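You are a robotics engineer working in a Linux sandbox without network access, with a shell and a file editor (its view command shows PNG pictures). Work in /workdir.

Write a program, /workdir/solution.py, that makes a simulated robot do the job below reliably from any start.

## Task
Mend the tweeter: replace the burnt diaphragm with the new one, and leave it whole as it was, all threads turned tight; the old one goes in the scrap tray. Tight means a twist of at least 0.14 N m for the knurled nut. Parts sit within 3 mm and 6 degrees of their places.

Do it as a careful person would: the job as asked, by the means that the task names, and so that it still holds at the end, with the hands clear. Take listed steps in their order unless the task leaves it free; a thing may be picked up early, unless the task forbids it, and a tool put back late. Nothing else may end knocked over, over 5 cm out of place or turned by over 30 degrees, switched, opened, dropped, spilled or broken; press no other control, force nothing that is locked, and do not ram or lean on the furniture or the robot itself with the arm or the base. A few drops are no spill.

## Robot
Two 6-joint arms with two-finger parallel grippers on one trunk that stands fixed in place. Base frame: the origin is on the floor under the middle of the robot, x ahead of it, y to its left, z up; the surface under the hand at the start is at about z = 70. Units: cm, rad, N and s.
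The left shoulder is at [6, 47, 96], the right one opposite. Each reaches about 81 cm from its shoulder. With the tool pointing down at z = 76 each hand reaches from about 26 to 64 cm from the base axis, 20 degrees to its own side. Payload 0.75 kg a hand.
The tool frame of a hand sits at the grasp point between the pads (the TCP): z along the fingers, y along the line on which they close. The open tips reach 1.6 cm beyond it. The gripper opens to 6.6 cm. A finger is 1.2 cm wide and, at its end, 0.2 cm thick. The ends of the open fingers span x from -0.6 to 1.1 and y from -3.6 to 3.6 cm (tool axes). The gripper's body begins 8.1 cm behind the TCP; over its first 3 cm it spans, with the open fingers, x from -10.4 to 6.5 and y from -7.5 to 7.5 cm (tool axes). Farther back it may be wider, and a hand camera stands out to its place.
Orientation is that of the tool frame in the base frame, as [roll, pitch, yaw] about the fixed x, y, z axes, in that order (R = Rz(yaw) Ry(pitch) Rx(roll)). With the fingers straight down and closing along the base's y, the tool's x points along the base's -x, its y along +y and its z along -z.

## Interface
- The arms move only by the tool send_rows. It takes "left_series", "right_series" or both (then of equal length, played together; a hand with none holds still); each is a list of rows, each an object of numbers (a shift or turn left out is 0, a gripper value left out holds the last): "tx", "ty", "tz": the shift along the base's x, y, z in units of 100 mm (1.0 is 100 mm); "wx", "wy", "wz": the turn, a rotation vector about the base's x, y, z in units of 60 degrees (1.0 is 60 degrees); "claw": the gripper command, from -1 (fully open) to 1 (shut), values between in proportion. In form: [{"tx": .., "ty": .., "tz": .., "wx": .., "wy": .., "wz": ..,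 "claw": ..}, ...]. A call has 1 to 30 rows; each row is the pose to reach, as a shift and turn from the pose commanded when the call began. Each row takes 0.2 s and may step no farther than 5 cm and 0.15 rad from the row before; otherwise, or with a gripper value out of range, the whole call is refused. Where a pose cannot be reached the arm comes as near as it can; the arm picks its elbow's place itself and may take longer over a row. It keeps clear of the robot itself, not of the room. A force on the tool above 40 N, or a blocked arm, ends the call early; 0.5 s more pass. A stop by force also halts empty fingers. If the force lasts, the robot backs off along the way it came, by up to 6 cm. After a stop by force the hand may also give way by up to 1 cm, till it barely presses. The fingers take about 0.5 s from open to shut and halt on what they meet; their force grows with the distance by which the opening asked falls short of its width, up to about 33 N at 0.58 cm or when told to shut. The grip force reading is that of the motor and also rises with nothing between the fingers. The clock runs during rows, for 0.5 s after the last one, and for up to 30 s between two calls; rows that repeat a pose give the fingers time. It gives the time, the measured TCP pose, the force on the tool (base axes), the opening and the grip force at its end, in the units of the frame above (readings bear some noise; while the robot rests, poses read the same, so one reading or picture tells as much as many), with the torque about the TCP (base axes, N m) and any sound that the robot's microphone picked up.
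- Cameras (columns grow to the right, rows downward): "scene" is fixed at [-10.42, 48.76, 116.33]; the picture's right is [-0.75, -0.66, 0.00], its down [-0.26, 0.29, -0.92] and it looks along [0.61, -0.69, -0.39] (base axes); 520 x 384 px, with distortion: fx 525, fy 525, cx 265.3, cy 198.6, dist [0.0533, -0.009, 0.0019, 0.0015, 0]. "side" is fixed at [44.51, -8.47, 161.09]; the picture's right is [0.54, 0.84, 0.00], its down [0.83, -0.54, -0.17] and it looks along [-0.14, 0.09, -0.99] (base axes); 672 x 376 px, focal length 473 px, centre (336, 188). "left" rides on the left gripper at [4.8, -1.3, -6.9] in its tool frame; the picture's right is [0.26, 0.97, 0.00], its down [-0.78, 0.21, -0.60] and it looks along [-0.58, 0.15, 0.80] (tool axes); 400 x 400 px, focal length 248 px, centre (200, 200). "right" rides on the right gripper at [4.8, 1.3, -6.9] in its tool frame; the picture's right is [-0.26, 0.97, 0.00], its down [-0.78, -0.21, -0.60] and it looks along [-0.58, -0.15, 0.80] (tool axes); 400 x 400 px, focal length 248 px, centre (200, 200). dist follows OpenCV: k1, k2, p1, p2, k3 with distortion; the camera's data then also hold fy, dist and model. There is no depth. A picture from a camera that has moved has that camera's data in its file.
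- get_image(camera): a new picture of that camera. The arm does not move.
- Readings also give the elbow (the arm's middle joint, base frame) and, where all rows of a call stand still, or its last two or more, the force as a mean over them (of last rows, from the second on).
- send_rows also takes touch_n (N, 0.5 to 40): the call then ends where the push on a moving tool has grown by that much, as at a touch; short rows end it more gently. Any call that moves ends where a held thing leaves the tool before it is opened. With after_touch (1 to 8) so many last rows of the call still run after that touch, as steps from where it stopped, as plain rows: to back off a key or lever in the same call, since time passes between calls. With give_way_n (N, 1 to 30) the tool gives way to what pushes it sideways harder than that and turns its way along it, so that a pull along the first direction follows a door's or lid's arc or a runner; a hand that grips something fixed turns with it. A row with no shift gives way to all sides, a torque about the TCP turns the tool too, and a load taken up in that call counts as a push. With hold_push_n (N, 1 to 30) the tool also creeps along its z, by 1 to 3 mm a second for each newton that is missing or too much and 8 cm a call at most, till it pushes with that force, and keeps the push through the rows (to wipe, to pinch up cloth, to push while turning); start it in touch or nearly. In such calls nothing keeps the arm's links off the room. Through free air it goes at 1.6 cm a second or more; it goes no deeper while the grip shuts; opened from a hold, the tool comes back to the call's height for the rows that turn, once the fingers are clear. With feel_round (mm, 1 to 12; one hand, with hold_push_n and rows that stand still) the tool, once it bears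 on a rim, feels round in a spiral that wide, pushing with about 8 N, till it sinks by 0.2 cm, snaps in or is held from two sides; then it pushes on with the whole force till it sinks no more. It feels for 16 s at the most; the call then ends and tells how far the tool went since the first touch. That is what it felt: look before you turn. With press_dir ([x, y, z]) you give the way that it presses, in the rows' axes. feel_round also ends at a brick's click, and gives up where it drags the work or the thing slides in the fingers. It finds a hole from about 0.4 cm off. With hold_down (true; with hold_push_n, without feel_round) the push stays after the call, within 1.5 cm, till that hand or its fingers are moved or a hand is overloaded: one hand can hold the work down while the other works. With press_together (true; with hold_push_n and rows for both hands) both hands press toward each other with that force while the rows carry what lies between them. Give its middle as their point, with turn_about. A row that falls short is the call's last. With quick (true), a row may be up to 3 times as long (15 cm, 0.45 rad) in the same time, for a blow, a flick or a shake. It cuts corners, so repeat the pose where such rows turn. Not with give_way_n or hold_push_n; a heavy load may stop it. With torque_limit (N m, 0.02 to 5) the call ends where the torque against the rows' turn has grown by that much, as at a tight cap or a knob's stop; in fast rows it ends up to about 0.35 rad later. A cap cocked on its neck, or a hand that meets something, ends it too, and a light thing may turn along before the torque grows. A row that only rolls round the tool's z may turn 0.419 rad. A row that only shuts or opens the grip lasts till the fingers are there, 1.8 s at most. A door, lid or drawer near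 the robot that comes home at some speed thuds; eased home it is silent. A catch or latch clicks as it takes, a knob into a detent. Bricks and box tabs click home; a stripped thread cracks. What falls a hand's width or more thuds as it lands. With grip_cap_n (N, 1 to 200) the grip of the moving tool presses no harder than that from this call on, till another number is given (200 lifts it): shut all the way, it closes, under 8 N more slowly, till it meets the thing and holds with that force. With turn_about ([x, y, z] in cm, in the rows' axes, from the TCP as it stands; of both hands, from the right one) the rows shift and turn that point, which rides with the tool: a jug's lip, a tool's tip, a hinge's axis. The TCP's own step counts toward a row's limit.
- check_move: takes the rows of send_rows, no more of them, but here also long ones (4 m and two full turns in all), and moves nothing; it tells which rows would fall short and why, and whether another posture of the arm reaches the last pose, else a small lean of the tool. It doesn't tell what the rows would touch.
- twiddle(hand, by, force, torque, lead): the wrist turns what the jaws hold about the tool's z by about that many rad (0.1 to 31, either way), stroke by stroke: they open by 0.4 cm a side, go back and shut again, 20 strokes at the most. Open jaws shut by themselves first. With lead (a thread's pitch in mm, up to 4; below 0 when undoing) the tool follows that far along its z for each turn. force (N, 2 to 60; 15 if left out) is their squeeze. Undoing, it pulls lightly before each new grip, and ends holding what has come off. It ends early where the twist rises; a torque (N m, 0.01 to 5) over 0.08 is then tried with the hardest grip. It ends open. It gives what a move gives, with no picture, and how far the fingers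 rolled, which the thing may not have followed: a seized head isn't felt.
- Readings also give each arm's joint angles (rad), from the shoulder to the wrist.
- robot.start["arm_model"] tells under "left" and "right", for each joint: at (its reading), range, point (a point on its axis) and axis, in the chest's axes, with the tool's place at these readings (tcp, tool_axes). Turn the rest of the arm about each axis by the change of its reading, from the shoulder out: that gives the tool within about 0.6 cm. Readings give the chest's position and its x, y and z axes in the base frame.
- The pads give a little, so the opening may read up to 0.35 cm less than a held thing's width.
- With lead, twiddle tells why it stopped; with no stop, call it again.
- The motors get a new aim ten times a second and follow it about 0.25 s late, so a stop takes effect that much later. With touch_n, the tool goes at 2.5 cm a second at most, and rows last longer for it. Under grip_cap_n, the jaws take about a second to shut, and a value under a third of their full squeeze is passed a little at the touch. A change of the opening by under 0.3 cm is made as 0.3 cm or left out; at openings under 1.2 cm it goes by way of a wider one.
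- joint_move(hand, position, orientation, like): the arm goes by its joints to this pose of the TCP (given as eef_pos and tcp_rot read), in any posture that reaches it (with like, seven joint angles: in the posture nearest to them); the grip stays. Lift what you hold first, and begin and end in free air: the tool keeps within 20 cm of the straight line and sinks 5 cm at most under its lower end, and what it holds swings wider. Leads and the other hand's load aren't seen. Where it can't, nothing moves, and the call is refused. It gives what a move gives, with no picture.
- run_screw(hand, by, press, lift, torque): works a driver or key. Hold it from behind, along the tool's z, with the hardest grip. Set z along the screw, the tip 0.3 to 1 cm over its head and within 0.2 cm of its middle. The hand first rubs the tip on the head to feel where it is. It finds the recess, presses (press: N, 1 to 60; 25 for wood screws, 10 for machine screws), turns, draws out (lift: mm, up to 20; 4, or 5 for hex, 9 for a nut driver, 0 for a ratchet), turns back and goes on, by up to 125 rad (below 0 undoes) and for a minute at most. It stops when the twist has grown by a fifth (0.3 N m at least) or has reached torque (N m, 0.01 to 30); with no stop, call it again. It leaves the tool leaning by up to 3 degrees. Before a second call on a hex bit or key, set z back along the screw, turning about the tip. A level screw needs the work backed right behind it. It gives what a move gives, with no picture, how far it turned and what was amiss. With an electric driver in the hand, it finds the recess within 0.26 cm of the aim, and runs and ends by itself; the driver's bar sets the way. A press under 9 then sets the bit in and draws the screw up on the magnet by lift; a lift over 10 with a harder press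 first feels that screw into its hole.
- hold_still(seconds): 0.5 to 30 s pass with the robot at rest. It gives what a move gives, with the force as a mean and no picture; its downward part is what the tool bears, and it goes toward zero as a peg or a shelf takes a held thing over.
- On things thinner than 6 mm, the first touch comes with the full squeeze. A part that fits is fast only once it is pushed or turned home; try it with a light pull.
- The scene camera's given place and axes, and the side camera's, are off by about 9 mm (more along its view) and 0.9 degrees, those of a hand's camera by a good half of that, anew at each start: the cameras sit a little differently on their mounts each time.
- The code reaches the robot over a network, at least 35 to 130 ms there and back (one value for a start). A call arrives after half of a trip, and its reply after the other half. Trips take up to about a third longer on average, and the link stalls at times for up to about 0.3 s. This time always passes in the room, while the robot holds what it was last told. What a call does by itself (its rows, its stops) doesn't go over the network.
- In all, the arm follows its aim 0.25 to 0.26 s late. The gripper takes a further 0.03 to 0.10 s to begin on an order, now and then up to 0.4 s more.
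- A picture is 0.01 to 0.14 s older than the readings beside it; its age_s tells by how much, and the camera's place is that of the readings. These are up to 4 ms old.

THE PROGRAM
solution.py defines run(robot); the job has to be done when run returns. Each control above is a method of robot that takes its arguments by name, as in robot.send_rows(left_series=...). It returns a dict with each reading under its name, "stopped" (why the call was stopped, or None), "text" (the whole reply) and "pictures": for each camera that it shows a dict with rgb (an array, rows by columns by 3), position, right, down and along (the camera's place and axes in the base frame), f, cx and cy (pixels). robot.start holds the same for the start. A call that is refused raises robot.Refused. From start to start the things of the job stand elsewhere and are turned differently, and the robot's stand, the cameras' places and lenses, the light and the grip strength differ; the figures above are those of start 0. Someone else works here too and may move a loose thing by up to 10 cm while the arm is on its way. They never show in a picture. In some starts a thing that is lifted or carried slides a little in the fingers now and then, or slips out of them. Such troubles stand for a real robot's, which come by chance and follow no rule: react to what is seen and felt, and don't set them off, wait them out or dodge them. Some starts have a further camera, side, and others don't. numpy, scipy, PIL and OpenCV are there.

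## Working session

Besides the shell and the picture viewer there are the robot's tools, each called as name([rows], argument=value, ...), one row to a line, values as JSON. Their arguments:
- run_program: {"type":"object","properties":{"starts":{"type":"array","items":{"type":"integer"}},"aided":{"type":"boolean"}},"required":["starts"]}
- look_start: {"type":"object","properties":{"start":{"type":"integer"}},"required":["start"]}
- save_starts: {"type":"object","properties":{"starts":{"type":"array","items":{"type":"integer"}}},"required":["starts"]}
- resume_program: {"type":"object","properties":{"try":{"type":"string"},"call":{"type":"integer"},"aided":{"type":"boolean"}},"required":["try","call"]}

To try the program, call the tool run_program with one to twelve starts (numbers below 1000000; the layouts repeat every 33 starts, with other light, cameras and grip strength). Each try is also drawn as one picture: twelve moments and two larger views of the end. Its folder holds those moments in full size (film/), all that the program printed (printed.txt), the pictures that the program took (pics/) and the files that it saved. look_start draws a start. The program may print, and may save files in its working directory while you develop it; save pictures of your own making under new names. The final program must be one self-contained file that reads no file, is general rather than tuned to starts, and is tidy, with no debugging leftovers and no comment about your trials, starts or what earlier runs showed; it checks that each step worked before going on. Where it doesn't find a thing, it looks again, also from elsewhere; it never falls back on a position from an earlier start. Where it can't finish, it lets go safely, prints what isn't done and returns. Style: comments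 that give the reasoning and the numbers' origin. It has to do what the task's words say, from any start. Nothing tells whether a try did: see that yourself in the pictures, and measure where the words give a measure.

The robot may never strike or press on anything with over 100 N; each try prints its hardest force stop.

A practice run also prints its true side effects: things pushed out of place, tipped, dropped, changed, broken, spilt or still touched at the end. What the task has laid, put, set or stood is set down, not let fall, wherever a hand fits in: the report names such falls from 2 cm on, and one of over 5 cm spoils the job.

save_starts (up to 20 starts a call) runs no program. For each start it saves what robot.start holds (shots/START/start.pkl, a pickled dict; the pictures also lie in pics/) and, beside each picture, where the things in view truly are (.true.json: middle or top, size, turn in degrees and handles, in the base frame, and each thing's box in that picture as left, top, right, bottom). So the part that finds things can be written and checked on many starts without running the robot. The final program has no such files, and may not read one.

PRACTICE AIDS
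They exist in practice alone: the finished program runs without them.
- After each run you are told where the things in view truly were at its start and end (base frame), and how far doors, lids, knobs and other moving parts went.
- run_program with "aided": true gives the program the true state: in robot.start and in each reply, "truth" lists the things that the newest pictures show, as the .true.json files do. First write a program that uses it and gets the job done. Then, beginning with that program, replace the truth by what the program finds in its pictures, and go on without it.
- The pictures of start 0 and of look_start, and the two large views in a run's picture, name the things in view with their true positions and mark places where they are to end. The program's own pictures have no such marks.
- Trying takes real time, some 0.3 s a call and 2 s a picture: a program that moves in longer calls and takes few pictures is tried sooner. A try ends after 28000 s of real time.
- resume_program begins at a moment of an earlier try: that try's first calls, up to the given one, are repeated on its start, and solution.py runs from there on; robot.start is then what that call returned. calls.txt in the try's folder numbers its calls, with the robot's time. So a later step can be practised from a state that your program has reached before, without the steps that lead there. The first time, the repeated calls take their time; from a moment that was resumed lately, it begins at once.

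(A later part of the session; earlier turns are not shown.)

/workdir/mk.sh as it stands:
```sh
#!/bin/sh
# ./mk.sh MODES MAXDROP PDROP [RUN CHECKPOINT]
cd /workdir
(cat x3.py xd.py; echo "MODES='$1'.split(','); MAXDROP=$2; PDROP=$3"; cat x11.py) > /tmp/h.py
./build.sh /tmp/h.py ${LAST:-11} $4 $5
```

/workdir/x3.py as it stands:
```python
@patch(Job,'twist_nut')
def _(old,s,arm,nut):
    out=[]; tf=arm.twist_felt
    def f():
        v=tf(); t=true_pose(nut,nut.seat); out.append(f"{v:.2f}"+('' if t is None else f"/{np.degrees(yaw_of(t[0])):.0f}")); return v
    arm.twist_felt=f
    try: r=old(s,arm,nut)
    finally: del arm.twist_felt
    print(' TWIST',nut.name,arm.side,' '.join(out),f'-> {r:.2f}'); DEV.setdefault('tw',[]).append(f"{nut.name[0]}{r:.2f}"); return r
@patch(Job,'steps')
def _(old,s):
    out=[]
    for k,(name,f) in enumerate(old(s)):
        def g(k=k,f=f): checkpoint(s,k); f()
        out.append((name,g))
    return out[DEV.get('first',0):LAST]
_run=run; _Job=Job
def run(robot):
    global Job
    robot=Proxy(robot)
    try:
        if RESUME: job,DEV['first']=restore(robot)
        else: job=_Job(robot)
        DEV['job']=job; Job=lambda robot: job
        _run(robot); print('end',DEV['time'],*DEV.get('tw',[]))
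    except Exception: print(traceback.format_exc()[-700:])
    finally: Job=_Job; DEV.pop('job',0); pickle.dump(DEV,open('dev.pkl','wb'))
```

run_program(starts=[101,205,309,413,517,621,725,829,933,1037,1141,1245])

```text
start 101: the program ran to its end; ended at 658 s after 439 calls; force stops 0; side effects: none; picture: runs/034_start101/film.png
truly, at the start (base frame, cm): new diaphragm middle [39.2, -7.3, 72.0], turned -97.0 degrees; black back cover middle [43.5, 8.0, 76.0], turned -90.0 degrees; knurled nut middle [43.5, 11.0, 77.5], turned -90.0 degrees; knurled nut middle [43.5, 5.0, 77.5], turned -90.0 degrees; burnt diaphragm middle [43.5, 8.0, 75.2], turned -90.0 degrees; scrap top [44.5, 23.0, 71.6], turned -90.0 degrees; scrap tray middle [44.5, 23.0, 72.6], turned -90.0 degrees; driver magnet middle [43.5, 8.0, 74.6], turned -90.0 degrees; tweeter leaflet middle [61.0, 8.0, 84.5], turned -90.0 degrees; service board middle [51.0, 8.0, 71.0], turned -90.0 degrees; small yellow t-shirt middle [41.2, -32.1, 72.6], its own corners (two of the hem, then the upper outer ends) [[43.0, -32.9, 70.1], [39.6, -27.0, 70.1], [37.4, -23.4, 70.5], [47.8, -39.4, 70.1]], the middle of its top edge [41.1, -20.6, 70.1], 24% lying open
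truly, at the end (base frame, cm): new diaphragm middle [43.6, 7.9, 75.2], turned -91.0 degrees; black back cover middle [43.6, 8.0, 76.0], turned -91.0 degrees; knurled nut middle [43.6, 11.0, 77.5], turned -151.0 degrees; knurled nut middle [43.5, 5.0, 77.5], turned -161.0 degrees; burnt diaphragm middle [44.7, 23.0, 72.4], turned 0.0 degrees; scrap top [44.5, 23.1, 71.6], turned -90.0 degrees; small yellow t-shirt middle [41.2, -32.1, 72.6], its own corners (two of the hem, then the upper outer ends) [[43.0, -32.9, 70.1], [39.6, -27.0, 70.1], [37.4, -23.4, 70.5], [47.8, -39.4, 70.1]], the middle of its top edge [41.1, -20.6, 70.1], 24% lying open; scrap tray middle [44.5, 23.1, 72.6], turned -90.0 degrees; driver magnet middle [43.6, 8.0, 74.6], turned -91.0 degrees; service board middle [51.0, 8.0, 71.0], turned -90.0 degrees; tweeter leaflet middle [61.0, 8.0, 84.5], turned -90.0 degrees
The tweeter is mended, its nuts are tight and the burnt diaphragm is in the scrap tray.

start 205: the program ran to its end; ended at 750 s after 472 calls; force stops 0; side effects: none; picture: runs/034_start205/film.png
truly, at the start (base frame, cm): new diaphragm middle [29.9, -11.5, 72.0], turned -20.0 degrees; black back cover middle [33.5, -2.0, 76.0], turned -90.0 degrees; knurled nut middle [33.5, 1.0, 77.5], turned -90.0 degrees; knurled nut middle [33.5, -5.0, 77.5], turned -90.0 degrees; burnt diaphragm middle [33.5, -2.0, 75.2], turned -90.0 degrees; scrap top [34.5, 13.0, 71.6], turned -90.0 degrees; scrap tray middle [34.5, 13.0, 72.6], turned -90.0 degrees; tweeter leaflet middle [51.0, -2.0, 84.5], turned -90.0 degrees; driver magnet middle [33.5, -2.0, 74.6], turned -90.0 degrees; service board middle [41.0, -2.0, 71.0], turned -90.0 degrees; small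 yellow t-shirt middle [31.2, -42.1, 72.6], its own corners (two of the hem, then the upper outer ends) [[33.0, -42.9, 70.1], [29.6, -37.1, 70.1], [27.4, -33.4, 70.5], [37.8, -49.4, 70.1]], the middle of its top edge [31.1, -30.6, 70.1], 24% lying open; paint brush middle [56.0, -38.0, 70.8], turned 5.0 degrees; sponge middle [69.4, -22.9, 71.6]
truly, at the end (base frame, cm): new diaphragm middle [33.6, -1.9, 75.2], turned 89.0 degrees; black back cover middle [33.4, -2.0, 76.0], turned -91.0 degrees; knurled nut middle [33.6, 1.0, 77.5], turned -165.0 degrees; knurled nut middle [33.4, -5.0, 77.5], turned 66.0 degrees; burnt diaphragm middle [34.5, 12.8, 72.4], turned -90.0 degrees; scrap top [34.5, 13.0, 71.6], turned -90.0 degrees; small yellow t-shirt middle [31.2, -42.1, 72.6], its own corners (two of the hem, then the upper outer ends) [[33.0, -42.9, 70.1], [29.6, -37.1, 70.1], [27.4, -33.4, 70.5], [37.8, -49.4, 70.1]], the middle of its top edge [31.1, -30.6, 70.1], 24% lying open; scrap tray middle [34.5, 13.0, 72.6], turned -90.0 degrees; driver magnet middle [33.5, -2.0, 74.6], turned -91.0 degrees; paint brush middle [56.0, -38.0, 70.8], turned 5.0 degrees; tweeter leaflet middle [51.0, -2.0, 84.5], turned -90.0 degrees; service board middle [41.0, -2.0, 71.0], turned -90.0 degrees
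Looking again: the cover has slipped out of the fingers.
The tweeter is mended, its nuts are tight and the burnt diaphragm is in the scrap tray.

start 309: the program ran to its end; ended at 348 s after 194 calls; force stops 0; side effects: none; picture: runs/034_start309/film.png
truly, at the start (base frame, cm): new diaphragm middle [41.0, -12.6, 72.0], turned -47.0 degrees; black back cover middle [43.5, -2.0, 76.0], turned -90.0 degrees; knurled nut middle [43.5, 1.0, 77.5], turned -90.0 degrees; knurled nut middle [43.5, -5.0, 77.5], turned -90.0 degrees; burnt diaphragm middle [43.5, -2.0, 75.2], turned -90.0 degrees; scrap top [44.5, 13.0, 71.6], turned -90.0 degrees; small yellow t-shirt middle [41.2, -42.1, 72.6], its own corners (two of the hem, then the upper outer ends) [[43.0, -42.9, 70.1], [39.6, -37.1, 70.1], [37.4, -33.4, 70.5], [47.8, -49.4, 70.1]], the middle of its top edge [41.1, -30.6, 70.1], 24% lying open; paint brush middle [66.0, -38.0, 70.8], turned 5.0 degrees; tweeter leaflet middle [61.0, -2.0, 84.5], turned -90.0 degrees; scrap tray middle [44.5, 13.0, 72.6], turned -90.0 degrees; driver magnet middle [43.5, -2.0, 74.6], turned -90.0 degrees; service board middle [51.0, -2.0, 71.0], turned -90.0 degrees; sponge middle [79.1, -27.5, 71.6]
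truly, at the end (base frame, cm): new diaphragm middle [40.9, -12.4, 72.0], turned -47.0 degrees; black back cover middle [43.3, -1.7, 76.0], turned -90.0 degrees; knurled nut middle [43.3, 1.2, 78.0], turned 60.0 degrees; knurled nut middle [33.3, -9.1, 71.9], turned -120.0 degrees; burnt diaphragm middle [43.3, -1.7, 75.2], turned -90.0 degrees; scrap top [44.4, 13.2, 71.6], turned -90.0 degrees; small yellow t-shirt middle [41.2, -42.1, 72.6], its own corners (two of the hem, then the upper outer ends) [[43.0, -42.9, 70.1], [39.6, -37.1, 70.1], [37.4, -33.4, 70.5], [47.8, -49.4, 70.1]], the middle of its top edge [41.1, -30.6, 70.1], 24% lying open; scrap tray middle [44.4, 13.2, 72.6], turned -90.0 degrees; driver magnet middle [43.3, -1.8, 74.6], turned -90.0 degrees; service board middle [50.9, -1.9, 71.0], turned -90.0 degrees
Stopped: the left nut doesn't come off. Not done: take off the left nut, take off the cover, scrap the burnt diaphragm, fit the new diaphragm, fit the cover, run down the right nut, run down the left nut, tighten the nuts, check the scrap tray.

start 413: the program ran to its end; ended at 674 s after 439 calls; force stops 0; side effects: none; picture: runs/034_start413/film.png
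truly, at the start (base frame, cm): new diaphragm middle [31.8, -18.0, 72.0], turned 146.0 degrees; black back cover middle [33.5, -2.0, 76.0], turned -90.0 degrees; knurled nut middle [33.5, 1.0, 77.5], turned -90.0 degrees; knurled nut middle [33.5, -5.0, 77.5], turned -90.0 degrees; burnt diaphragm middle [33.5, -2.0, 75.2], turned -90.0 degrees; scrap top [34.5, 13.0, 71.6], turned -90.0 degrees; scrap tray middle [34.5, 13.0, 72.6], turned -90.0 degrees; tweeter leaflet middle [51.0, -2.0, 84.5], turned -90.0 degrees; driver magnet middle [33.5, -2.0, 74.6], turned -90.0 degrees; service board middle [41.0, -2.0, 71.0], turned -90.0 degrees; small yellow t-shirt middle [31.2, -42.1, 72.6], its own corners (two of the hem, then the upper outer ends) [[33.0, -42.9, 70.1], [29.6, -37.1, 70.1], [27.4, -33.4, 70.5], [37.8, -49.4, 70.1]], the middle of its top edge [31.1, -30.6, 70.1], 24% lying open
truly, at the end (base frame, cm): new diaphragm middle [33.5, -1.9, 75.2], turned -91.0 degrees; black back cover middle [33.6, -1.9, 76.0], turned -91.0 degrees; knurled nut middle [33.6, 1.0, 77.5], turned -65.0 degrees; knurled nut middle [33.4, -5.0, 77.5], turned -150.0 degrees; burnt diaphragm middle [34.8, 12.6, 72.4], turned -90.0 degrees; scrap top [34.3, 13.0, 71.6], turned -90.0 degrees; small yellow t-shirt middle [31.2, -42.1, 72.6], its own corners (two of the hem, then the upper outer ends) [[33.0, -42.9, 70.1], [29.6, -37.1, 70.1], [27.4, -33.4, 70.5], [37.8, -49.4, 70.1]], the middle of its top edge [31.1, -30.6, 70.1], 24% lying open; scrap tray middle [34.3, 13.0, 72.6], turned -90.0 degrees; driver magnet middle [33.5, -2.0, 74.6], turned -91.0 degrees; paint brush middle [56.0, -38.0, 70.8], turned 5.0 degrees; tweeter leaflet middle [51.0, -2.0, 84.5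], turned -90.0 degrees; service board middle [41.0, -2.0, 71.0], turned -90.0 degrees
The tweeter is mended, its nuts are tight and the burnt diaphragm is in the scrap tray.

start 517: the program ran to its end; ended at 688 s after 446 calls; force stops 0; side effects: none; picture: runs/034_start517/film.png
truly, at the start (base frame, cm): new diaphragm middle [33.2, -15.9, 72.0], turned -30.0 degrees; black back cover middle [33.5, 3.0, 76.0], turned -90.0 degrees; knurled nut middle [33.5, 6.0, 77.5], turned -90.0 degrees; knurled nut middle [33.5, 0.0, 77.5], turned -90.0 degrees; burnt diaphragm middle [33.5, 3.0, 75.2], turned -90.0 degrees; scrap top [34.5, 18.0, 71.6], turned -90.0 degrees; scrap tray middle [34.5, 18.0, 72.6], turned -90.0 degrees; tweeter leaflet middle [51.0, 3.0, 84.5], turned -90.0 degrees; driver magnet middle [33.5, 3.0, 74.6], turned -90.0 degrees; service board middle [41.0, 3.0, 71.0], turned -90.0 degrees; small yellow t-shirt middle [31.2, -37.1, 72.6], its own corners (two of the hem, then the upper outer ends) [[33.0, -37.9, 70.1], [29.6, -32.0, 70.1], [27.4, -28.4, 70.5], [37.8, -44.4, 70.1]], the middle of its top edge [31.1, -25.6, 70.1], 24% lying open
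truly, at the end (base frame, cm): new diaphragm middle [33.5, 2.9, 75.2], turned -91.0 degrees; black back cover middle [33.5, 3.0, 76.0], turned -91.0 degrees; knurled nut middle [33.6, 6.0, 77.5], turned -160.0 degrees; knurled nut middle [33.5, 0.0, 77.5], turned 121.0 degrees; burnt diaphragm middle [34.7, 17.7, 72.4], turned -90.0 degrees; scrap top [34.5, 18.0, 71.6], turned -90.0 degrees; small yellow t-shirt middle [31.2, -37.1, 72.6], its own corners (two of the hem, then the upper outer ends) [[33.0, -37.9, 70.1], [29.6, -32.0, 70.1], [27.4, -28.4, 70.5], [37.8, -44.4, 70.1]], the middle of its top edge [31.1, -25.6, 70.1], 24% lying open; scrap tray middle [34.5, 18.0, 72.6], turned -90.0 degrees; driver magnet middle [33.5, 3.0, 74.6], turned -91.0 degrees; tweeter leaflet middle [51.0, 3.0, 84.5], turned -90.0 degrees; paint brush middle [56.0, -33.0, 70.8], turned 5.0 degrees; service board middle [41.0, 3.0, 71.0], turned -90.0 degrees
The tweeter is mended, its nuts are tight and the burnt diaphragm is in the scrap tray.

start 621: the program ran to its end; ended at 741 s after 469 calls; force stops 0; side effects: none; picture: runs/034_start621/film.png
truly, at the start (base frame, cm): new diaphragm middle [41.7, -15.8, 72.0], turned -136.0 degrees; black back cover middle [43.5, -2.0, 76.0], turned -90.0 degrees; knurled nut middle [43.5, 1.0, 77.5], turned -90.0 degrees; knurled nut middle [43.5, -5.0, 77.5], turned -90.0 degrees; burnt diaphragm middle [43.5, -2.0, 75.2], turned -90.0 degrees; scrap top [44.5, 13.0, 71.6], turned -90.0 degrees; scrap tray middle [44.5, 13.0, 72.6], turned -90.0 degrees; driver magnet middle [43.5, -2.0, 74.6], turned -90.0 degrees; small yellow t-shirt middle [41.2, -42.1, 72.6], its own corners (two of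 the hem, then the upper outer ends) [[43.0, -42.9, 70.1], [39.6, -37.1, 70.1], [37.4, -33.4, 70.5], [47.8, -49.4, 70.1]], the middle of its top edge [41.1, -30.6, 70.1], 24% lying open; tweeter leaflet middle [61.0, -2.0, 84.5], turned -90.0 degrees; service board middle [51.0, -2.0, 71.0], turned -90.0 degrees; paint brush middle [66.0, -38.0, 70.8], turned 5.0 degrees
truly, at the end (base frame, cm): new diaphragm middle [43.5, -2.1, 75.2], turned 88.0 degrees; black back cover middle [43.6, -2.0, 76.0], turned -92.0 degrees; knurled nut middle [43.6, 1.0, 77.5], turned -163.0 degrees; knurled nut middle [43.5, -5.0, 77.5], turned -121.0 degrees; burnt diaphragm middle [44.7, 12.8, 72.4], turned 0.0 degrees; scrap top [44.5, 13.2, 71.6], turned -90.0 degrees; small yellow t-shirt middle [41.2, -42.1, 72.6], its own corners (two of the hem, then the upper outer ends) [[43.0, -42.9, 70.1], [39.6, -37.1, 70.1], [37.4, -33.4, 70.5], [47.8, -49.4, 70.1]], the middle of its top edge [41.1, -30.6, 70.1], 24% lying open; scrap tray middle [44.5, 13.2, 72.6], turned -90.0 degrees; driver magnet middle [43.5, -2.0, 74.6], turned -91.0 degrees; service board middle [51.0, -2.0, 71.0], turned -90.0 degrees
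The tweeter is mended, its nuts are tight and the burnt diaphragm is in the scrap tray.

start 725: the program ran to its end; ended at 663 s after 425 calls; force stops 0; side effects: none; picture: runs/034_start725/film.png
truly, at the start (base frame, cm): new diaphragm middle [34.8, -10.2, 72.0], turned 158.0 degrees; black back cover middle [33.5, 3.0, 76.0], turned -90.0 degrees; knurled nut middle [33.5, 6.0, 77.5], turned -90.0 degrees; knurled nut middle [33.5, 0.0, 77.5], turned -90.0 degrees; burnt diaphragm middle [33.5, 3.0, 75.2], turned -90.0 degrees; scrap top [34.5, 18.0, 71.6], turned -90.0 degrees; tweeter leaflet middle [51.0, 3.0, 84.5], turned -90.0 degrees; scrap tray middle [34.5, 18.0, 72.6], turned -90.0 degrees; driver magnet middle [33.5, 3.0, 74.6], turned -90.0 degrees; service board middle [41.0, 3.0, 71.0], turned -90.0 degrees; small yellow t-shirt middle [31.2, -37.1, 72.6], its own corners (two of the hem, then the upper outer ends) [[33.0, -37.9, 70.1], [29.6, -32.1, 70.1], [27.4, -28.4, 70.5], [37.8, -44.4, 70.1]], the middle of its top edge [31.1, -25.6, 70.1], 24% lying open; paint brush middle [56.0, -33.0, 70.8], turned 5.0 degrees
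truly, at the end (base frame, cm): new diaphragm middle [33.6, 3.0, 75.2], turned 90.0 degrees; black back cover middle [33.5, 3.0, 76.0], turned -90.0 degrees; knurled nut middle [33.6, 6.0, 77.5], turned -176.0 degrees; knurled nut middle [33.5, 0.0, 77.5], turned 171.0 degrees; burnt diaphragm middle [34.6, 17.6, 72.4], turned -90.0 degrees; scrap top [34.3, 17.9, 71.6], turned -90.0 degrees; small yellow t-shirt middle [31.2, -37.1, 72.6], its own corners (two of the hem, then the upper outer ends) [[33.0, -37.9, 70.1], [29.6, -32.1, 70.1], [27.4, -28.4, 70.5], [37.8, -44.4, 70.1]], the middle of its top edge [31.1, -25.6, 70.1], 24% lying open; scrap tray middle [34.3, 17.9, 72.6], turned -90.0 degrees; driver magnet middle [33.6, 3.0, 74.6], turned -90.0 degrees; paint brush middle [56.0, -33.0, 70.8], turned 5.0 degrees; tweeter leaflet middle [51.0, 3.0, 84.5], turned -90.0 degrees; service board middle [41.0, 3.0, 71.0], turned -90.0 degrees; fourth rim clip of the small front guard middle [64.7, -52.3, 77.9], turned to 70.0 degrees (shut 0.0, open 70.0)
truly, parts that move: fourth rim clip of the small front guard turns from 0 (shut) to 70 (open) degrees: 70 at the start, 70 to 70 on the way, 70 at the end
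The tweeter is mended, its nuts are tight and the burnt diaphragm is in the scrap tray.

start 829: the program ran to its end; ended at 701 s after 450 calls; force stops 0; side effects: none; picture: runs/034_start829/film.png
truly, at the start (base frame, cm): new diaphragm middle [38.2, -20.3, 72.0], turned -13.0 degrees; black back cover middle [38.5, -2.0, 76.0], turned -90.0 degrees; knurled nut middle [38.5, 1.0, 77.5], turned -90.0 degrees; knurled nut middle [38.5, -5.0, 77.5], turned -90.0 degrees; burnt diaphragm middle [38.5, -2.0, 75.2], turned -90.0 degrees; scrap top [39.5, 13.0, 71.6], turned -90.0 degrees; scrap tray middle [39.5, 13.0, 72.6], turned -90.0 degrees; tweeter leaflet middle [56.0, -2.0, 84.5], turned -90.0 degrees; driver magnet middle [38.5, -2.0, 74.6], turned -90.0 degrees; service board middle [46.0, -2.0, 71.0], turned -90.0 degrees; small yellow t-shirt middle [36.2, -42.1, 72.6], its own corners (two of the hem, then the upper outer ends) [[38.0, -42.9, 70.1], [34.6, -37.1, 70.1], [32.4, -33.4, 70.5], [42.8, -49.4, 70.1]], the middle of its top edge [36.1, -30.6, 70.1], 24% lying open; paint brush middle [61.0, -38.0, 70.8], turned 5.0 degrees
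truly, at the end (base frame, cm): new diaphragm middle [38.6, -1.9, 75.2], turned -91.0 degrees; black back cover middle [38.5, -2.0, 76.0], turned -91.0 degrees; knurled nut middle [38.6, 1.0, 77.5], turned -140.0 degrees; knurled nut middle [38.5, -5.0, 77.5], turned -106.0 degrees; burnt diaphragm middle [39.6, 13.0, 72.4], turned 90.0 degrees; scrap top [39.8, 13.0, 71.6], turned -90.0 degrees; small yellow t-shirt middle [36.2, -42.1, 72.6], its own corners (two of the hem, then the upper outer ends) [[38.0, -42.9, 70.1], [34.6, -37.1, 70.1], [32.4, -33.4, 70.5], [42.8, -49.4, 70.1]], the middle of its top edge [36.1, -30.6, 70.1], 24% lying open; scrap tray middle [39.8, 13.0, 72.6], turned -90.0 degrees; driver magnet middle [38.6, -2.0, 74.6], turned -91.0 degrees; tweeter leaflet middle [56.0, -2.0, 84.5], turned -90.0 degrees; service board middle [46.0, -2.0, 71.0], turned -90.0 degrees; paint brush middle [61.0, -38.0, 70.8], turned 5.0 degrees
The tweeter is mended, its nuts are tight and the burnt diaphragm is in the scrap tray.

start 933: the program ran to its end; ended at 791 s after 490 calls; force stops 0; side effects: none; picture: runs/034_start933/film.png
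truly, at the start (base frame, cm): new diaphragm middle [41.0, -18.4, 72.0], turned -18.0 degrees; black back cover middle [43.5, -2.0, 76.0], turned -90.0 degrees; knurled nut middle [43.5, 1.0, 77.5], turned -90.0 degrees; knurled nut middle [43.5, -5.0, 77.5], turned -90.0 degrees; burnt diaphragm middle [43.5, -2.0, 75.2], turned -90.0 degrees; scrap top [44.5, 13.0, 71.6], turned -90.0 degrees; scrap tray middle [44.5, 13.0, 72.6], turned -90.0 degrees; driver magnet middle [43.5, -2.0, 74.6], turned -90.0 degrees; tweeter leaflet middle [61.0, -2.0, 84.5], turned -90.0 degrees; service board middle [51.0, -2.0, 71.0], turned -90.0 degrees; small yellow t-shirt middle [41.2, -42.1, 72.6], its own corners (two of the hem, then the upper outer ends) [[43.0, -42.9, 70.1], [39.6, -37.1, 70.1], [37.4, -33.4, 70.5], [47.8, -49.4, 70.1]], the middle of its top edge [41.1, -30.6, 70.1], 24% lying open
truly, at the end (base frame, cm): new diaphragm middle [43.5, -2.0, 75.2], turned -92.0 degrees; black back cover middle [43.5, -2.1, 76.0], turned -92.0 degrees; knurled nut middle [43.6, 1.0, 77.5], turned 162.0 degrees; knurled nut middle [43.4, -5.0, 77.5], turned -145.0 degrees; burnt diaphragm middle [44.5, 12.9, 72.4], turned 90.0 degrees; scrap top [44.5, 13.0, 71.6], turned -90.0 degrees; small yellow t-shirt middle [41.2, -42.1, 72.6], its own corners (two of the hem, then the upper outer ends) [[43.0, -42.9, 70.1], [39.6, -37.1, 70.1], [37.4, -33.4, 70.5], [47.8, -49.4, 70.1]], the middle of its top edge [41.1, -30.6, 70.1], 24% lying open; scrap tray middle [44.5, 13.0, 72.6], turned -90.0 degrees; driver magnet middle [43.5, -2.0, 74.6], turned -91.0 degrees; service board middle [51.0, -2.0, 71.0], turned -90.0 degrees
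The tweeter is mended, its nuts are tight and the burnt diaphragm is in the scrap tray.

start 1037: the program ran to its end; ended at 840 s after 532 calls; force stops 0; side effects: none; picture: runs/034_start1037/film.png
truly, at the start (base frame, cm): new diaphragm middle [43.7, -19.2, 72.0], turned 16.0 degrees; black back cover middle [43.5, -2.0, 76.0], turned -90.0 degrees; knurled nut middle [43.5, 1.0, 77.5], turned -90.0 degrees; knurled nut middle [43.5, -5.0, 77.5], turned -90.0 degrees; burnt diaphragm middle [43.5, -2.0, 75.2], turned -90.0 degrees; scrap top [44.5, 13.0, 71.6], turned -90.0 degrees; scrap tray middle [44.5, 13.0, 72.6], turned -90.0 degrees; driver magnet middle [43.5, -2.0, 74.6], turned -90.0 degrees; tweeter leaflet middle [61.0, -2.0, 84.5], turned -90.0 degrees; service board middle [51.0, -2.0, 71.0], turned -90.0 degrees; small yellow t-shirt middle [41.2, -42.1, 72.6], its own corners (two of the hem, then the upper outer ends) [[43.0, -42.9, 70.1], [39.6, -37.1, 70.1], [37.4, -33.4, 70.5], [47.8, -49.4, 70.1]], the middle of its top edge [41.1, -30.6, 70.1], 24% lying open
truly, at the end (base frame, cm): new diaphragm middle [43.6, -2.0, 75.2], turned -91.0 degrees; black back cover middle [43.5, -2.0, 76.0], turned -92.0 degrees; knurled nut middle [43.6, 1.0, 77.5], turned -160.0 degrees; knurled nut middle [43.5, -5.0, 77.5], turned -145.0 degrees; burnt diaphragm middle [44.6, 12.9, 72.4], turned -180.0 degrees; scrap top [44.5, 13.0, 71.6], turned -90.0 degrees; small yellow t-shirt middle [41.2, -42.1, 72.6], its own corners (two of the hem, then the upper outer ends) [[43.0, -42.9, 70.1], [39.6, -37.1, 70.1], [37.4, -33.4, 70.5], [47.8, -49.4, 70.1]], the middle of its top edge [41.1, -30.6, 70.1], 24% lying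 open; scrap tray middle [44.5, 13.0, 72.6], turned -90.0 degrees; driver magnet middle [43.5, -2.0, 74.6], turned -91.0 degrees; service board middle [51.0, -2.0, 71.0], turned -90.0 degrees
Looking again: the new diaphragm is not where it was.
The tweeter is mended, its nuts are tight and the burnt diaphragm is in the scrap tray.

start 1141: the program ran to its end; ended at 779 s after 461 calls; force stops 0; side effects: none; picture: runs/034_start1141/film.png
truly, at the start (base frame, cm): new diaphragm middle [41.6, -15.8, 72.0], turned -89.0 degrees; black back cover middle [43.5, 3.0, 76.0], turned -90.0 degrees; knurled nut middle [43.5, 6.0, 77.5], turned -90.0 degrees; knurled nut middle [43.5, 0.0, 77.5], turned -90.0 degrees; burnt diaphragm middle [43.5, 3.0, 75.2], turned -90.0 degrees; scrap top [44.5, 18.0, 71.6], turned -90.0 degrees; scrap tray middle [44.5, 18.0, 72.6], turned -90.0 degrees; driver magnet middle [43.5, 3.0, 74.6], turned -90.0 degrees; tweeter leaflet middle [61.0, 3.0, 84.5], turned -90.0 degrees; service board middle [51.0, 3.0, 71.0], turned -90.0 degrees; small yellow t-shirt middle [41.2, -37.1, 72.6], its own corners (two of the hem, then the upper outer ends) [[43.0, -37.9, 70.1], [39.6, -32.1, 70.1], [37.4, -28.4, 70.5], [47.8, -44.4, 70.1]], the middle of its top edge [41.1, -25.6, 70.1], 24% lying open
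truly, at the end (base frame, cm): new diaphragm middle [43.6, 2.9, 75.2], turned 89.0 degrees; black back cover middle [43.6, 2.9, 76.0], turned -91.0 degrees; knurled nut middle [43.6, 6.0, 77.5], turned -166.0 degrees; knurled nut middle [43.5, 0.0, 77.5], turned -93.0 degrees; burnt diaphragm middle [44.7, 17.8, 72.4], turned 90.0 degrees; scrap top [44.4, 18.0, 71.6], turned -90.0 degrees; small yellow t-shirt middle [41.2, -37.1, 72.6], its own corners (two of the hem, then the upper outer ends) [[43.0, -37.9, 70.1], [39.6, -32.1, 70.1], [37.4, -28.4, 70.5], [47.8, -44.4, 70.1]], the middle of its top edge [41.1, -25.6, 70.1], 24% lying open; scrap tray middle [44.4, 18.0, 72.6], turned -90.0 degrees; driver magnet middle [43.5, 3.0, 74.6], turned -91.0 degrees; service board middle [51.0, 3.0, 71.0], turned -90.0 degrees; tweeter leaflet middle [61.0, 3.0, 84.5], turned -90.0 degrees
Looking again: the right nut is not where it was.
The tweeter is mended, its nuts are tight and the burnt diaphragm is in the scrap tray.

start 1245: the program ran to its end; ended at 682 s after 425 calls; force stops 0; side effects: none; picture: runs/034_start1245/film.png
truly, at the start (base frame, cm): new diaphragm middle [40.5, -19.9, 72.0], turned 158.0 degrees; black back cover middle [38.5, -2.0, 76.0], turned -90.0 degrees; knurled nut middle [38.5, 1.0, 77.5], turned -90.0 degrees; knurled nut middle [38.5, -5.0, 77.5], turned -90.0 degrees; burnt diaphragm middle [38.5, -2.0, 75.2], turned -90.0 degrees; scrap top [39.5, 13.0, 71.6], turned -90.0 degrees; driver magnet middle [38.5, -2.0, 74.6], turned -90.0 degrees; scrap tray middle [39.5, 13.0, 72.6], turned -90.0 degrees; tweeter leaflet middle [56.0, -2.0, 84.5], turned -90.0 degrees; small yellow t-shirt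 middle [36.2, -42.1, 72.6], its own corners (two of the hem, then the upper outer ends) [[38.0, -42.9, 70.1], [34.6, -37.1, 70.1], [32.4, -33.4, 70.5], [42.8, -49.4, 70.1]], the middle of its top edge [36.1, -30.6, 70.1], 24% lying open; service board middle [46.0, -2.0, 71.0], turned -90.0 degrees
truly, at the end (base frame, cm): new diaphragm middle [38.5, -2.0, 75.2], turned 89.0 degrees; black back cover middle [38.6, -2.0, 76.0], turned -91.0 degrees; knurled nut middle [38.6, 1.0, 77.5], turned 172.0 degrees; knurled nut middle [38.5, -5.0, 77.5], turned -176.0 degrees; burnt diaphragm middle [39.8, 12.8, 72.4], turned 90.0 degrees; scrap top [39.6, 13.0, 71.6], turned -90.0 degrees; small yellow t-shirt middle [36.2, -42.1, 72.6], its own corners (two of the hem, then the upper outer ends) [[38.0, -42.9, 70.1], [34.6, -37.1, 70.1], [32.4, -33.4, 70.5], [42.8, -49.4, 70.1]], the middle of its top edge [36.1, -30.6, 70.1], 24% lying open; scrap tray middle [39.6, 13.0, 72.6], turned -90.0 degrees; driver magnet middle [38.6, -2.0, 74.6], turned -91.0 degrees; tweeter leaflet middle [56.0, -2.0, 84.5], turned -90.0 degrees; paint brush middle [61.0, -38.0, 70.8], turned 5.0 degrees; service board middle [46.1, -2.0, 71.0], turned -90.0 degrees
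The tweeter is mended, its nuts are tight and the burnt diaphragm is in the scrap tray.
```

```bash
cd /workdir; cp solution.py old/final_034.py; LAST=3 ./mk.sh none 0 0
```

```text
(no output)
```

View /workdir/runs/034_start309/film.png

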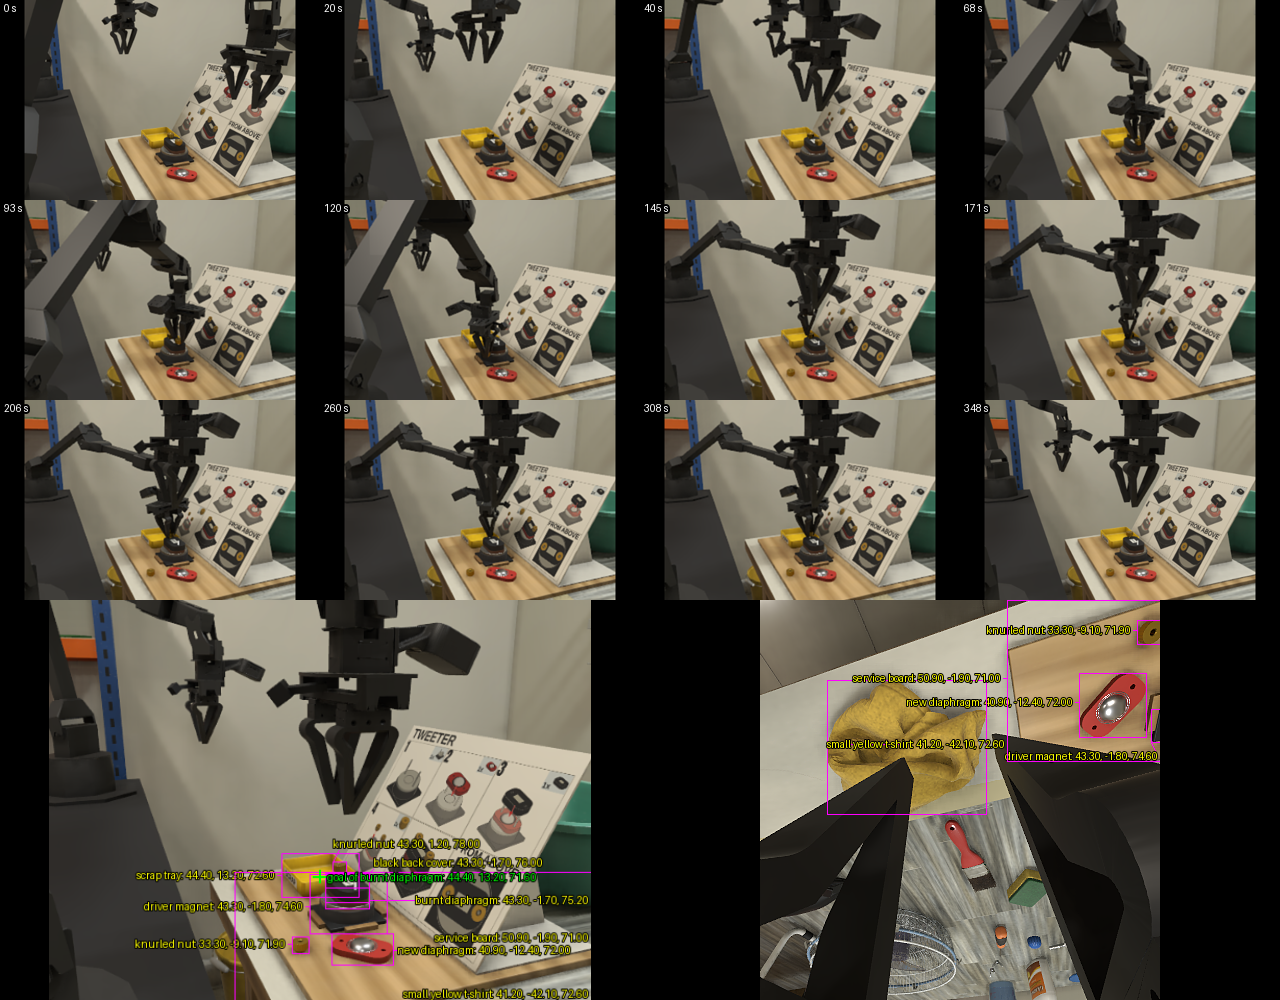

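run_program(starts=[309,342,375,64,63], aided=true)

```text
start 309: the program ran to its end; ended at 238 s after 121 calls; force stops 0; side effects: none; picture: runs/035_start309/film.png
truly, at the start (base frame, cm): new diaphragm middle [41.0, -12.6, 72.0], turned -47.0 degrees; black back cover middle [43.5, -2.0, 76.0], turned -90.0 degrees; knurled nut middle [43.5, 1.0, 77.5], turned -90.0 degrees; knurled nut middle [43.5, -5.0, 77.5], turned -90.0 degrees; burnt diaphragm middle [43.5, -2.0, 75.2], turned -90.0 degrees; scrap top [44.5, 13.0, 71.6], turned -90.0 degrees; small yellow t-shirt middle [41.2, -42.1, 72.6], its own corners (two of the hem, then the upper outer ends) [[43.0, -42.9, 70.1], [39.6, -37.1, 70.1], [37.4, -33.4, 70.5], [47.8, -49.4, 70.1]], the middle of its top edge [41.1, -30.6, 70.1], 24% lying open; paint brush middle [66.0, -38.0, 70.8], turned 5.0 degrees; tweeter leaflet middle [61.0, -2.0, 84.5], turned -90.0 degrees; scrap tray middle [44.5, 13.0, 72.6], turned -90.0 degrees; driver magnet middle [43.5, -2.0, 74.6], turned -90.0 degrees; service board middle [51.0, -2.0, 71.0], turned -90.0 degrees; sponge middle [79.1, -27.5, 71.6]
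truly, at the end (base frame, cm): new diaphragm middle [41.0, -12.6, 72.0], turned -47.0 degrees; black back cover middle [43.4, -1.8, 76.0], turned -90.0 degrees; knurled nut middle [34.9, 9.8, 71.9], turned -109.0 degrees; knurled nut middle [33.3, -9.4, 71.9], turned -123.0 degrees; burnt diaphragm middle [43.5, -1.9, 75.2], turned -90.0 degrees; scrap top [44.5, 13.0, 71.6], turned -90.0 degrees; small yellow t-shirt middle [41.2, -42.1, 72.6], its own corners (two of the hem, then the upper outer ends) [[43.0, -42.9, 70.1], [39.6, -37.1, 70.1], [37.4, -33.4, 70.5], [47.8, -49.4, 70.1]], the middle of its top edge [41.1, -30.6, 70.1], 24% lying open; scrap tray middle [44.5, 13.0, 72.6], turned -90.0 degrees; driver magnet middle [43.4, -1.9, 74.6], turned -90.0 degrees; service board middle [51.0, -2.0, 71.0], turned -90.0 degrees
mode none
The tweeter is mended, its nuts are tight and the burnt diaphragm is in the scrap tray.
end 238.0

start 342: the program ran to its end; ended at 255 s after 145 calls; force stops 0; side effects: none; picture: runs/035_start342/film.png
truly, at the start (base frame, cm): new diaphragm middle [41.0, -12.6, 72.0], turned -47.0 degrees; black back cover middle [43.5, -2.0, 76.0], turned -90.0 degrees; knurled nut middle [43.5, 1.0, 77.5], turned -90.0 degrees; knurled nut middle [43.5, -5.0, 77.5], turned -90.0 degrees; burnt diaphragm middle [43.5, -2.0, 75.2], turned -90.0 degrees; scrap top [44.5, 13.0, 71.6], turned -90.0 degrees; scrap tray middle [44.5, 13.0, 72.6], turned -90.0 degrees; driver magnet middle [43.5, -2.0, 74.6], turned -90.0 degrees; tweeter leaflet middle [61.0, -2.0, 84.5], turned -90.0 degrees; service board middle [51.0, -2.0, 71.0], turned -90.0 degrees; small yellow t-shirt middle [41.2, -42.1, 72.6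], its own corners (two of the hem, then the upper outer ends) [[43.0, -42.9, 70.1], [39.6, -37.0, 70.1], [37.4, -33.4, 70.5], [47.8, -49.4, 70.1]], the middle of its top edge [41.1, -30.6, 70.1], 24% lying open
truly, at the end (base frame, cm): new diaphragm middle [41.0, -12.6, 72.0], turned -47.0 degrees; black back cover middle [43.6, -1.9, 76.0], turned -90.0 degrees; knurled nut middle [35.6, 9.2, 71.9], turned -101.0 degrees; knurled nut middle [33.3, -9.5, 71.9], turned -125.0 degrees; burnt diaphragm middle [43.6, -1.9, 75.2], turned -90.0 degrees; scrap top [44.5, 13.0, 71.6], turned -90.0 degrees; small yellow t-shirt middle [41.2, -42.1, 72.6], its own corners (two of the hem, then the upper outer ends) [[43.0, -42.9, 70.1], [39.6, -37.0, 70.1], [37.4, -33.4, 70.5], [47.8, -49.4, 70.1]], the middle of its top edge [41.1, -30.6, 70.1], 24% lying open; scrap tray middle [44.5, 13.0, 72.6], turned -90.0 degrees; driver magnet middle [43.6, -1.9, 74.6], turned -90.0 degrees; service board middle [51.0, -2.0, 71.0], turned -90.0 degrees
mode none
The tweeter is mended, its nuts are tight and the burnt diaphragm is in the scrap tray.
end 255.0

start 375: the program ran to its end; ended at 636 s after 411 calls; force stops 0; side effects: none; picture: runs/035_start375/film.png
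truly, at the start (base frame, cm): new diaphragm middle [41.0, -12.6, 72.0], turned -47.0 degrees; black back cover middle [43.5, -2.0, 76.0], turned -90.0 degrees; knurled nut middle [43.5, 1.0, 77.5], turned -90.0 degrees; knurled nut middle [43.5, -5.0, 77.5], turned -90.0 degrees; burnt diaphragm middle [43.5, -2.0, 75.2], turned -90.0 degrees; scrap top [44.5, 13.0, 71.6], turned -90.0 degrees; scrap tray middle [44.5, 13.0, 72.6], turned -90.0 degrees; driver magnet middle [43.5, -2.0, 74.6], turned -90.0 degrees; tweeter leaflet middle [61.0, -2.0, 84.5], turned -90.0 degrees; service board middle [51.0, -2.0, 71.0], turned -90.0 degrees; small yellow t-shirt middle [41.2, -42.1, 72.6], its own corners (two of the hem, then the upper outer ends) [[43.0, -42.9, 70.1], [39.6, -37.1, 70.1], [37.4, -33.4, 70.5], [47.8, -49.4, 70.1]], the middle of its top edge [41.1, -30.6, 70.1], 24% lying open
truly, at the end (base frame, cm): new diaphragm middle [40.8, -12.4, 72.0], turned -47.0 degrees; black back cover middle [44.5, -1.5, 76.8], turned -69.0 degrees; knurled nut middle [32.1, 10.4, 71.9], turned 136.0 degrees; knurled nut middle [33.1, -9.3, 71.9], turned -121.0 degrees; burnt diaphragm middle [44.5, -1.5, 76.0], turned -69.0 degrees; scrap top [44.3, 13.2, 71.6], turned -90.0 degrees; small yellow t-shirt middle [41.2, -42.1, 72.6], its own corners (two of the hem, then the upper outer ends) [[43.0, -42.9, 70.1], [39.6, -37.1, 70.1], [37.4, -33.4, 70.5], [47.8, -49.4, 70.1]], the middle of its top edge [41.1, -30.6, 70.1], 24% lying open; scrap tray middle [44.3, 13.2, 72.6], turned -90.0 degrees; driver magnet middle [44.5, -1.5, 75.4], turned -68.0 degrees; service board middle [50.7, -1.8, 71.0], turned -90.0 degrees
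mode none
Something lies where the left nut was to go.
Something lies where the left nut was to go.
Something lies where the left nut was to go.
Something lies where the left nut was to go.
Something lies where the left nut was to go.
Something lies where the left nut was to go.
Something lies where the left nut was to go.
Something lies where the left nut was to go.
Something lies where the left nut was to go.
Something lies where the left nut was to go.
Something lies where the left nut was to go.
Something lies where the left nut was to go.
Something lies where the left nut was to go.
Something lies where the left nut was to go.
Something lies where the left nut was to go.
Something lies where the left nut was to go.
Something lies where the left nut was to go.
Something lies where the left nut was to go.
Stopped: the left nut couldn't be brought aside. Not done: take off the left nut.
Something lies where the left nut was to go.
end 636.1

start 64: the program ran to its end; ended at 273 s after 150 calls; force stops 0; side effects: none; picture: runs/035_start64/film.png
truly, at the start (base frame, cm): new diaphragm middle [34.5, -0.3, 72.0], turned -87.0 degrees; black back cover middle [43.5, -2.0, 76.0], turned -90.0 degrees; knurled nut middle [43.5, 1.0, 77.5], turned -90.0 degrees; knurled nut middle [43.5, -5.0, 77.5], turned -90.0 degrees; burnt diaphragm middle [43.5, -2.0, 75.2], turned -90.0 degrees; scrap top [44.5, 13.0, 71.6], turned -90.0 degrees; scrap tray middle [44.5, 13.0, 72.6], turned -90.0 degrees; driver magnet middle [43.5, -2.0, 74.6], turned -90.0 degrees; tweeter leaflet middle [61.0, -2.0, 84.5], turned -90.0 degrees; service board middle [51.0, -2.0, 71.0], turned -90.0 degrees; small yellow t-shirt middle [41.2, -42.1, 72.6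], its own corners (two of the hem, then the upper outer ends) [[43.0, -42.9, 70.1], [39.6, -37.0, 70.1], [37.4, -33.4, 70.5], [47.8, -49.4, 70.1]], the middle of its top edge [41.1, -30.6, 70.1], 24% lying open; paint brush middle [66.0, -38.0, 70.8], turned 5.0 degrees
truly, at the end (base frame, cm): new diaphragm middle [34.5, -0.3, 72.0], turned -87.0 degrees; black back cover middle [43.5, -2.0, 76.0], turned -91.0 degrees; knurled nut middle [35.0, 10.4, 71.9], turned -115.0 degrees; knurled nut middle [36.4, -9.6, 71.9], turned -124.0 degrees; burnt diaphragm middle [43.5, -2.0, 75.2], turned -90.0 degrees; scrap top [44.5, 13.0, 71.6], turned -90.0 degrees; small yellow t-shirt middle [41.2, -42.1, 72.6], its own corners (two of the hem, then the upper outer ends) [[43.0, -42.9, 70.1], [39.6, -37.0, 70.1], [37.4, -33.4, 70.5], [47.8, -49.4, 70.1]], the middle of its top edge [41.1, -30.6, 70.1], 24% lying open; scrap tray middle [44.5, 13.0, 72.6], turned -90.0 degrees; driver magnet middle [43.5, -2.0, 74.6], turned -90.0 degrees; service board middle [51.0, -2.0, 71.0], turned -90.0 degrees
mode none
The tweeter is mended, its nuts are tight and the burnt diaphragm is in the scrap tray.
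end 273.2

start 63: the program ran to its end; ended at 277 s after 149 calls; force stops 0; side effects: none; picture: runs/035_start63/film.png
truly, at the start (base frame, cm): new diaphragm middle [41.6, -17.9, 72.0], turned -140.0 degrees; black back cover middle [43.5, 3.0, 76.0], turned -90.0 degrees; knurled nut middle [43.5, 6.0, 77.5], turned -90.0 degrees; knurled nut middle [43.5, 0.0, 77.5], turned -90.0 degrees; burnt diaphragm middle [43.5, 3.0, 75.2], turned -90.0 degrees; scrap top [44.5, 18.0, 71.6], turned -90.0 degrees; driver magnet middle [43.5, 3.0, 74.6], turned -90.0 degrees; small yellow t-shirt middle [41.2, -37.1, 72.6], its own corners (two of the hem, then the upper outer ends) [[43.0, -37.9, 70.1], [39.6, -32.1, 70.1], [37.4, -28.4, 70.5], [47.8, -44.4, 70.1]], the middle of its top edge [41.1, -25.6, 70.1], 24% lying open; tweeter leaflet middle [61.0, 3.0, 84.5], turned -90.0 degrees; service board middle [51.0, 3.0, 71.0], turned -90.0 degrees; scrap tray middle [44.5, 18.0, 72.6], turned -90.0 degrees; paint brush middle [66.0, -33.0, 70.8], turned 5.0 degrees
truly, at the end (base frame, cm): new diaphragm middle [41.6, -17.9, 72.0], turned -140.0 degrees; black back cover middle [43.5, 3.0, 76.0], turned -90.0 degrees; knurled nut middle [35.0, 19.6, 71.9], turned -112.0 degrees; knurled nut middle [43.1, -6.4, 71.9], turned -122.0 degrees; burnt diaphragm middle [43.5, 3.0, 75.2], turned -90.0 degrees; scrap top [44.5, 18.0, 71.6], turned -90.0 degrees; small yellow t-shirt middle [41.2, -37.1, 72.6], its own corners (two of the hem, then the upper outer ends) [[43.0, -37.9, 70.1], [39.6, -32.1, 70.1], [37.4, -28.4, 70.5], [47.8, -44.4, 70.1]], the middle of its top edge [41.1, -25.6, 70.1], 24% lying open; scrap tray middle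 [44.5, 18.0, 72.6], turned -90.0 degrees; driver magnet middle [43.5, 3.0, 74.6], turned -90.0 degrees; service board middle [51.0, 3.0, 71.0], turned -90.0 degrees; tweeter leaflet middle [61.0, 3.0, 84.5], turned -90.0 degrees
mode none
The tweeter is mended, its nuts are tight and the burnt diaphragm is in the scrap tray.
end 276.6
```

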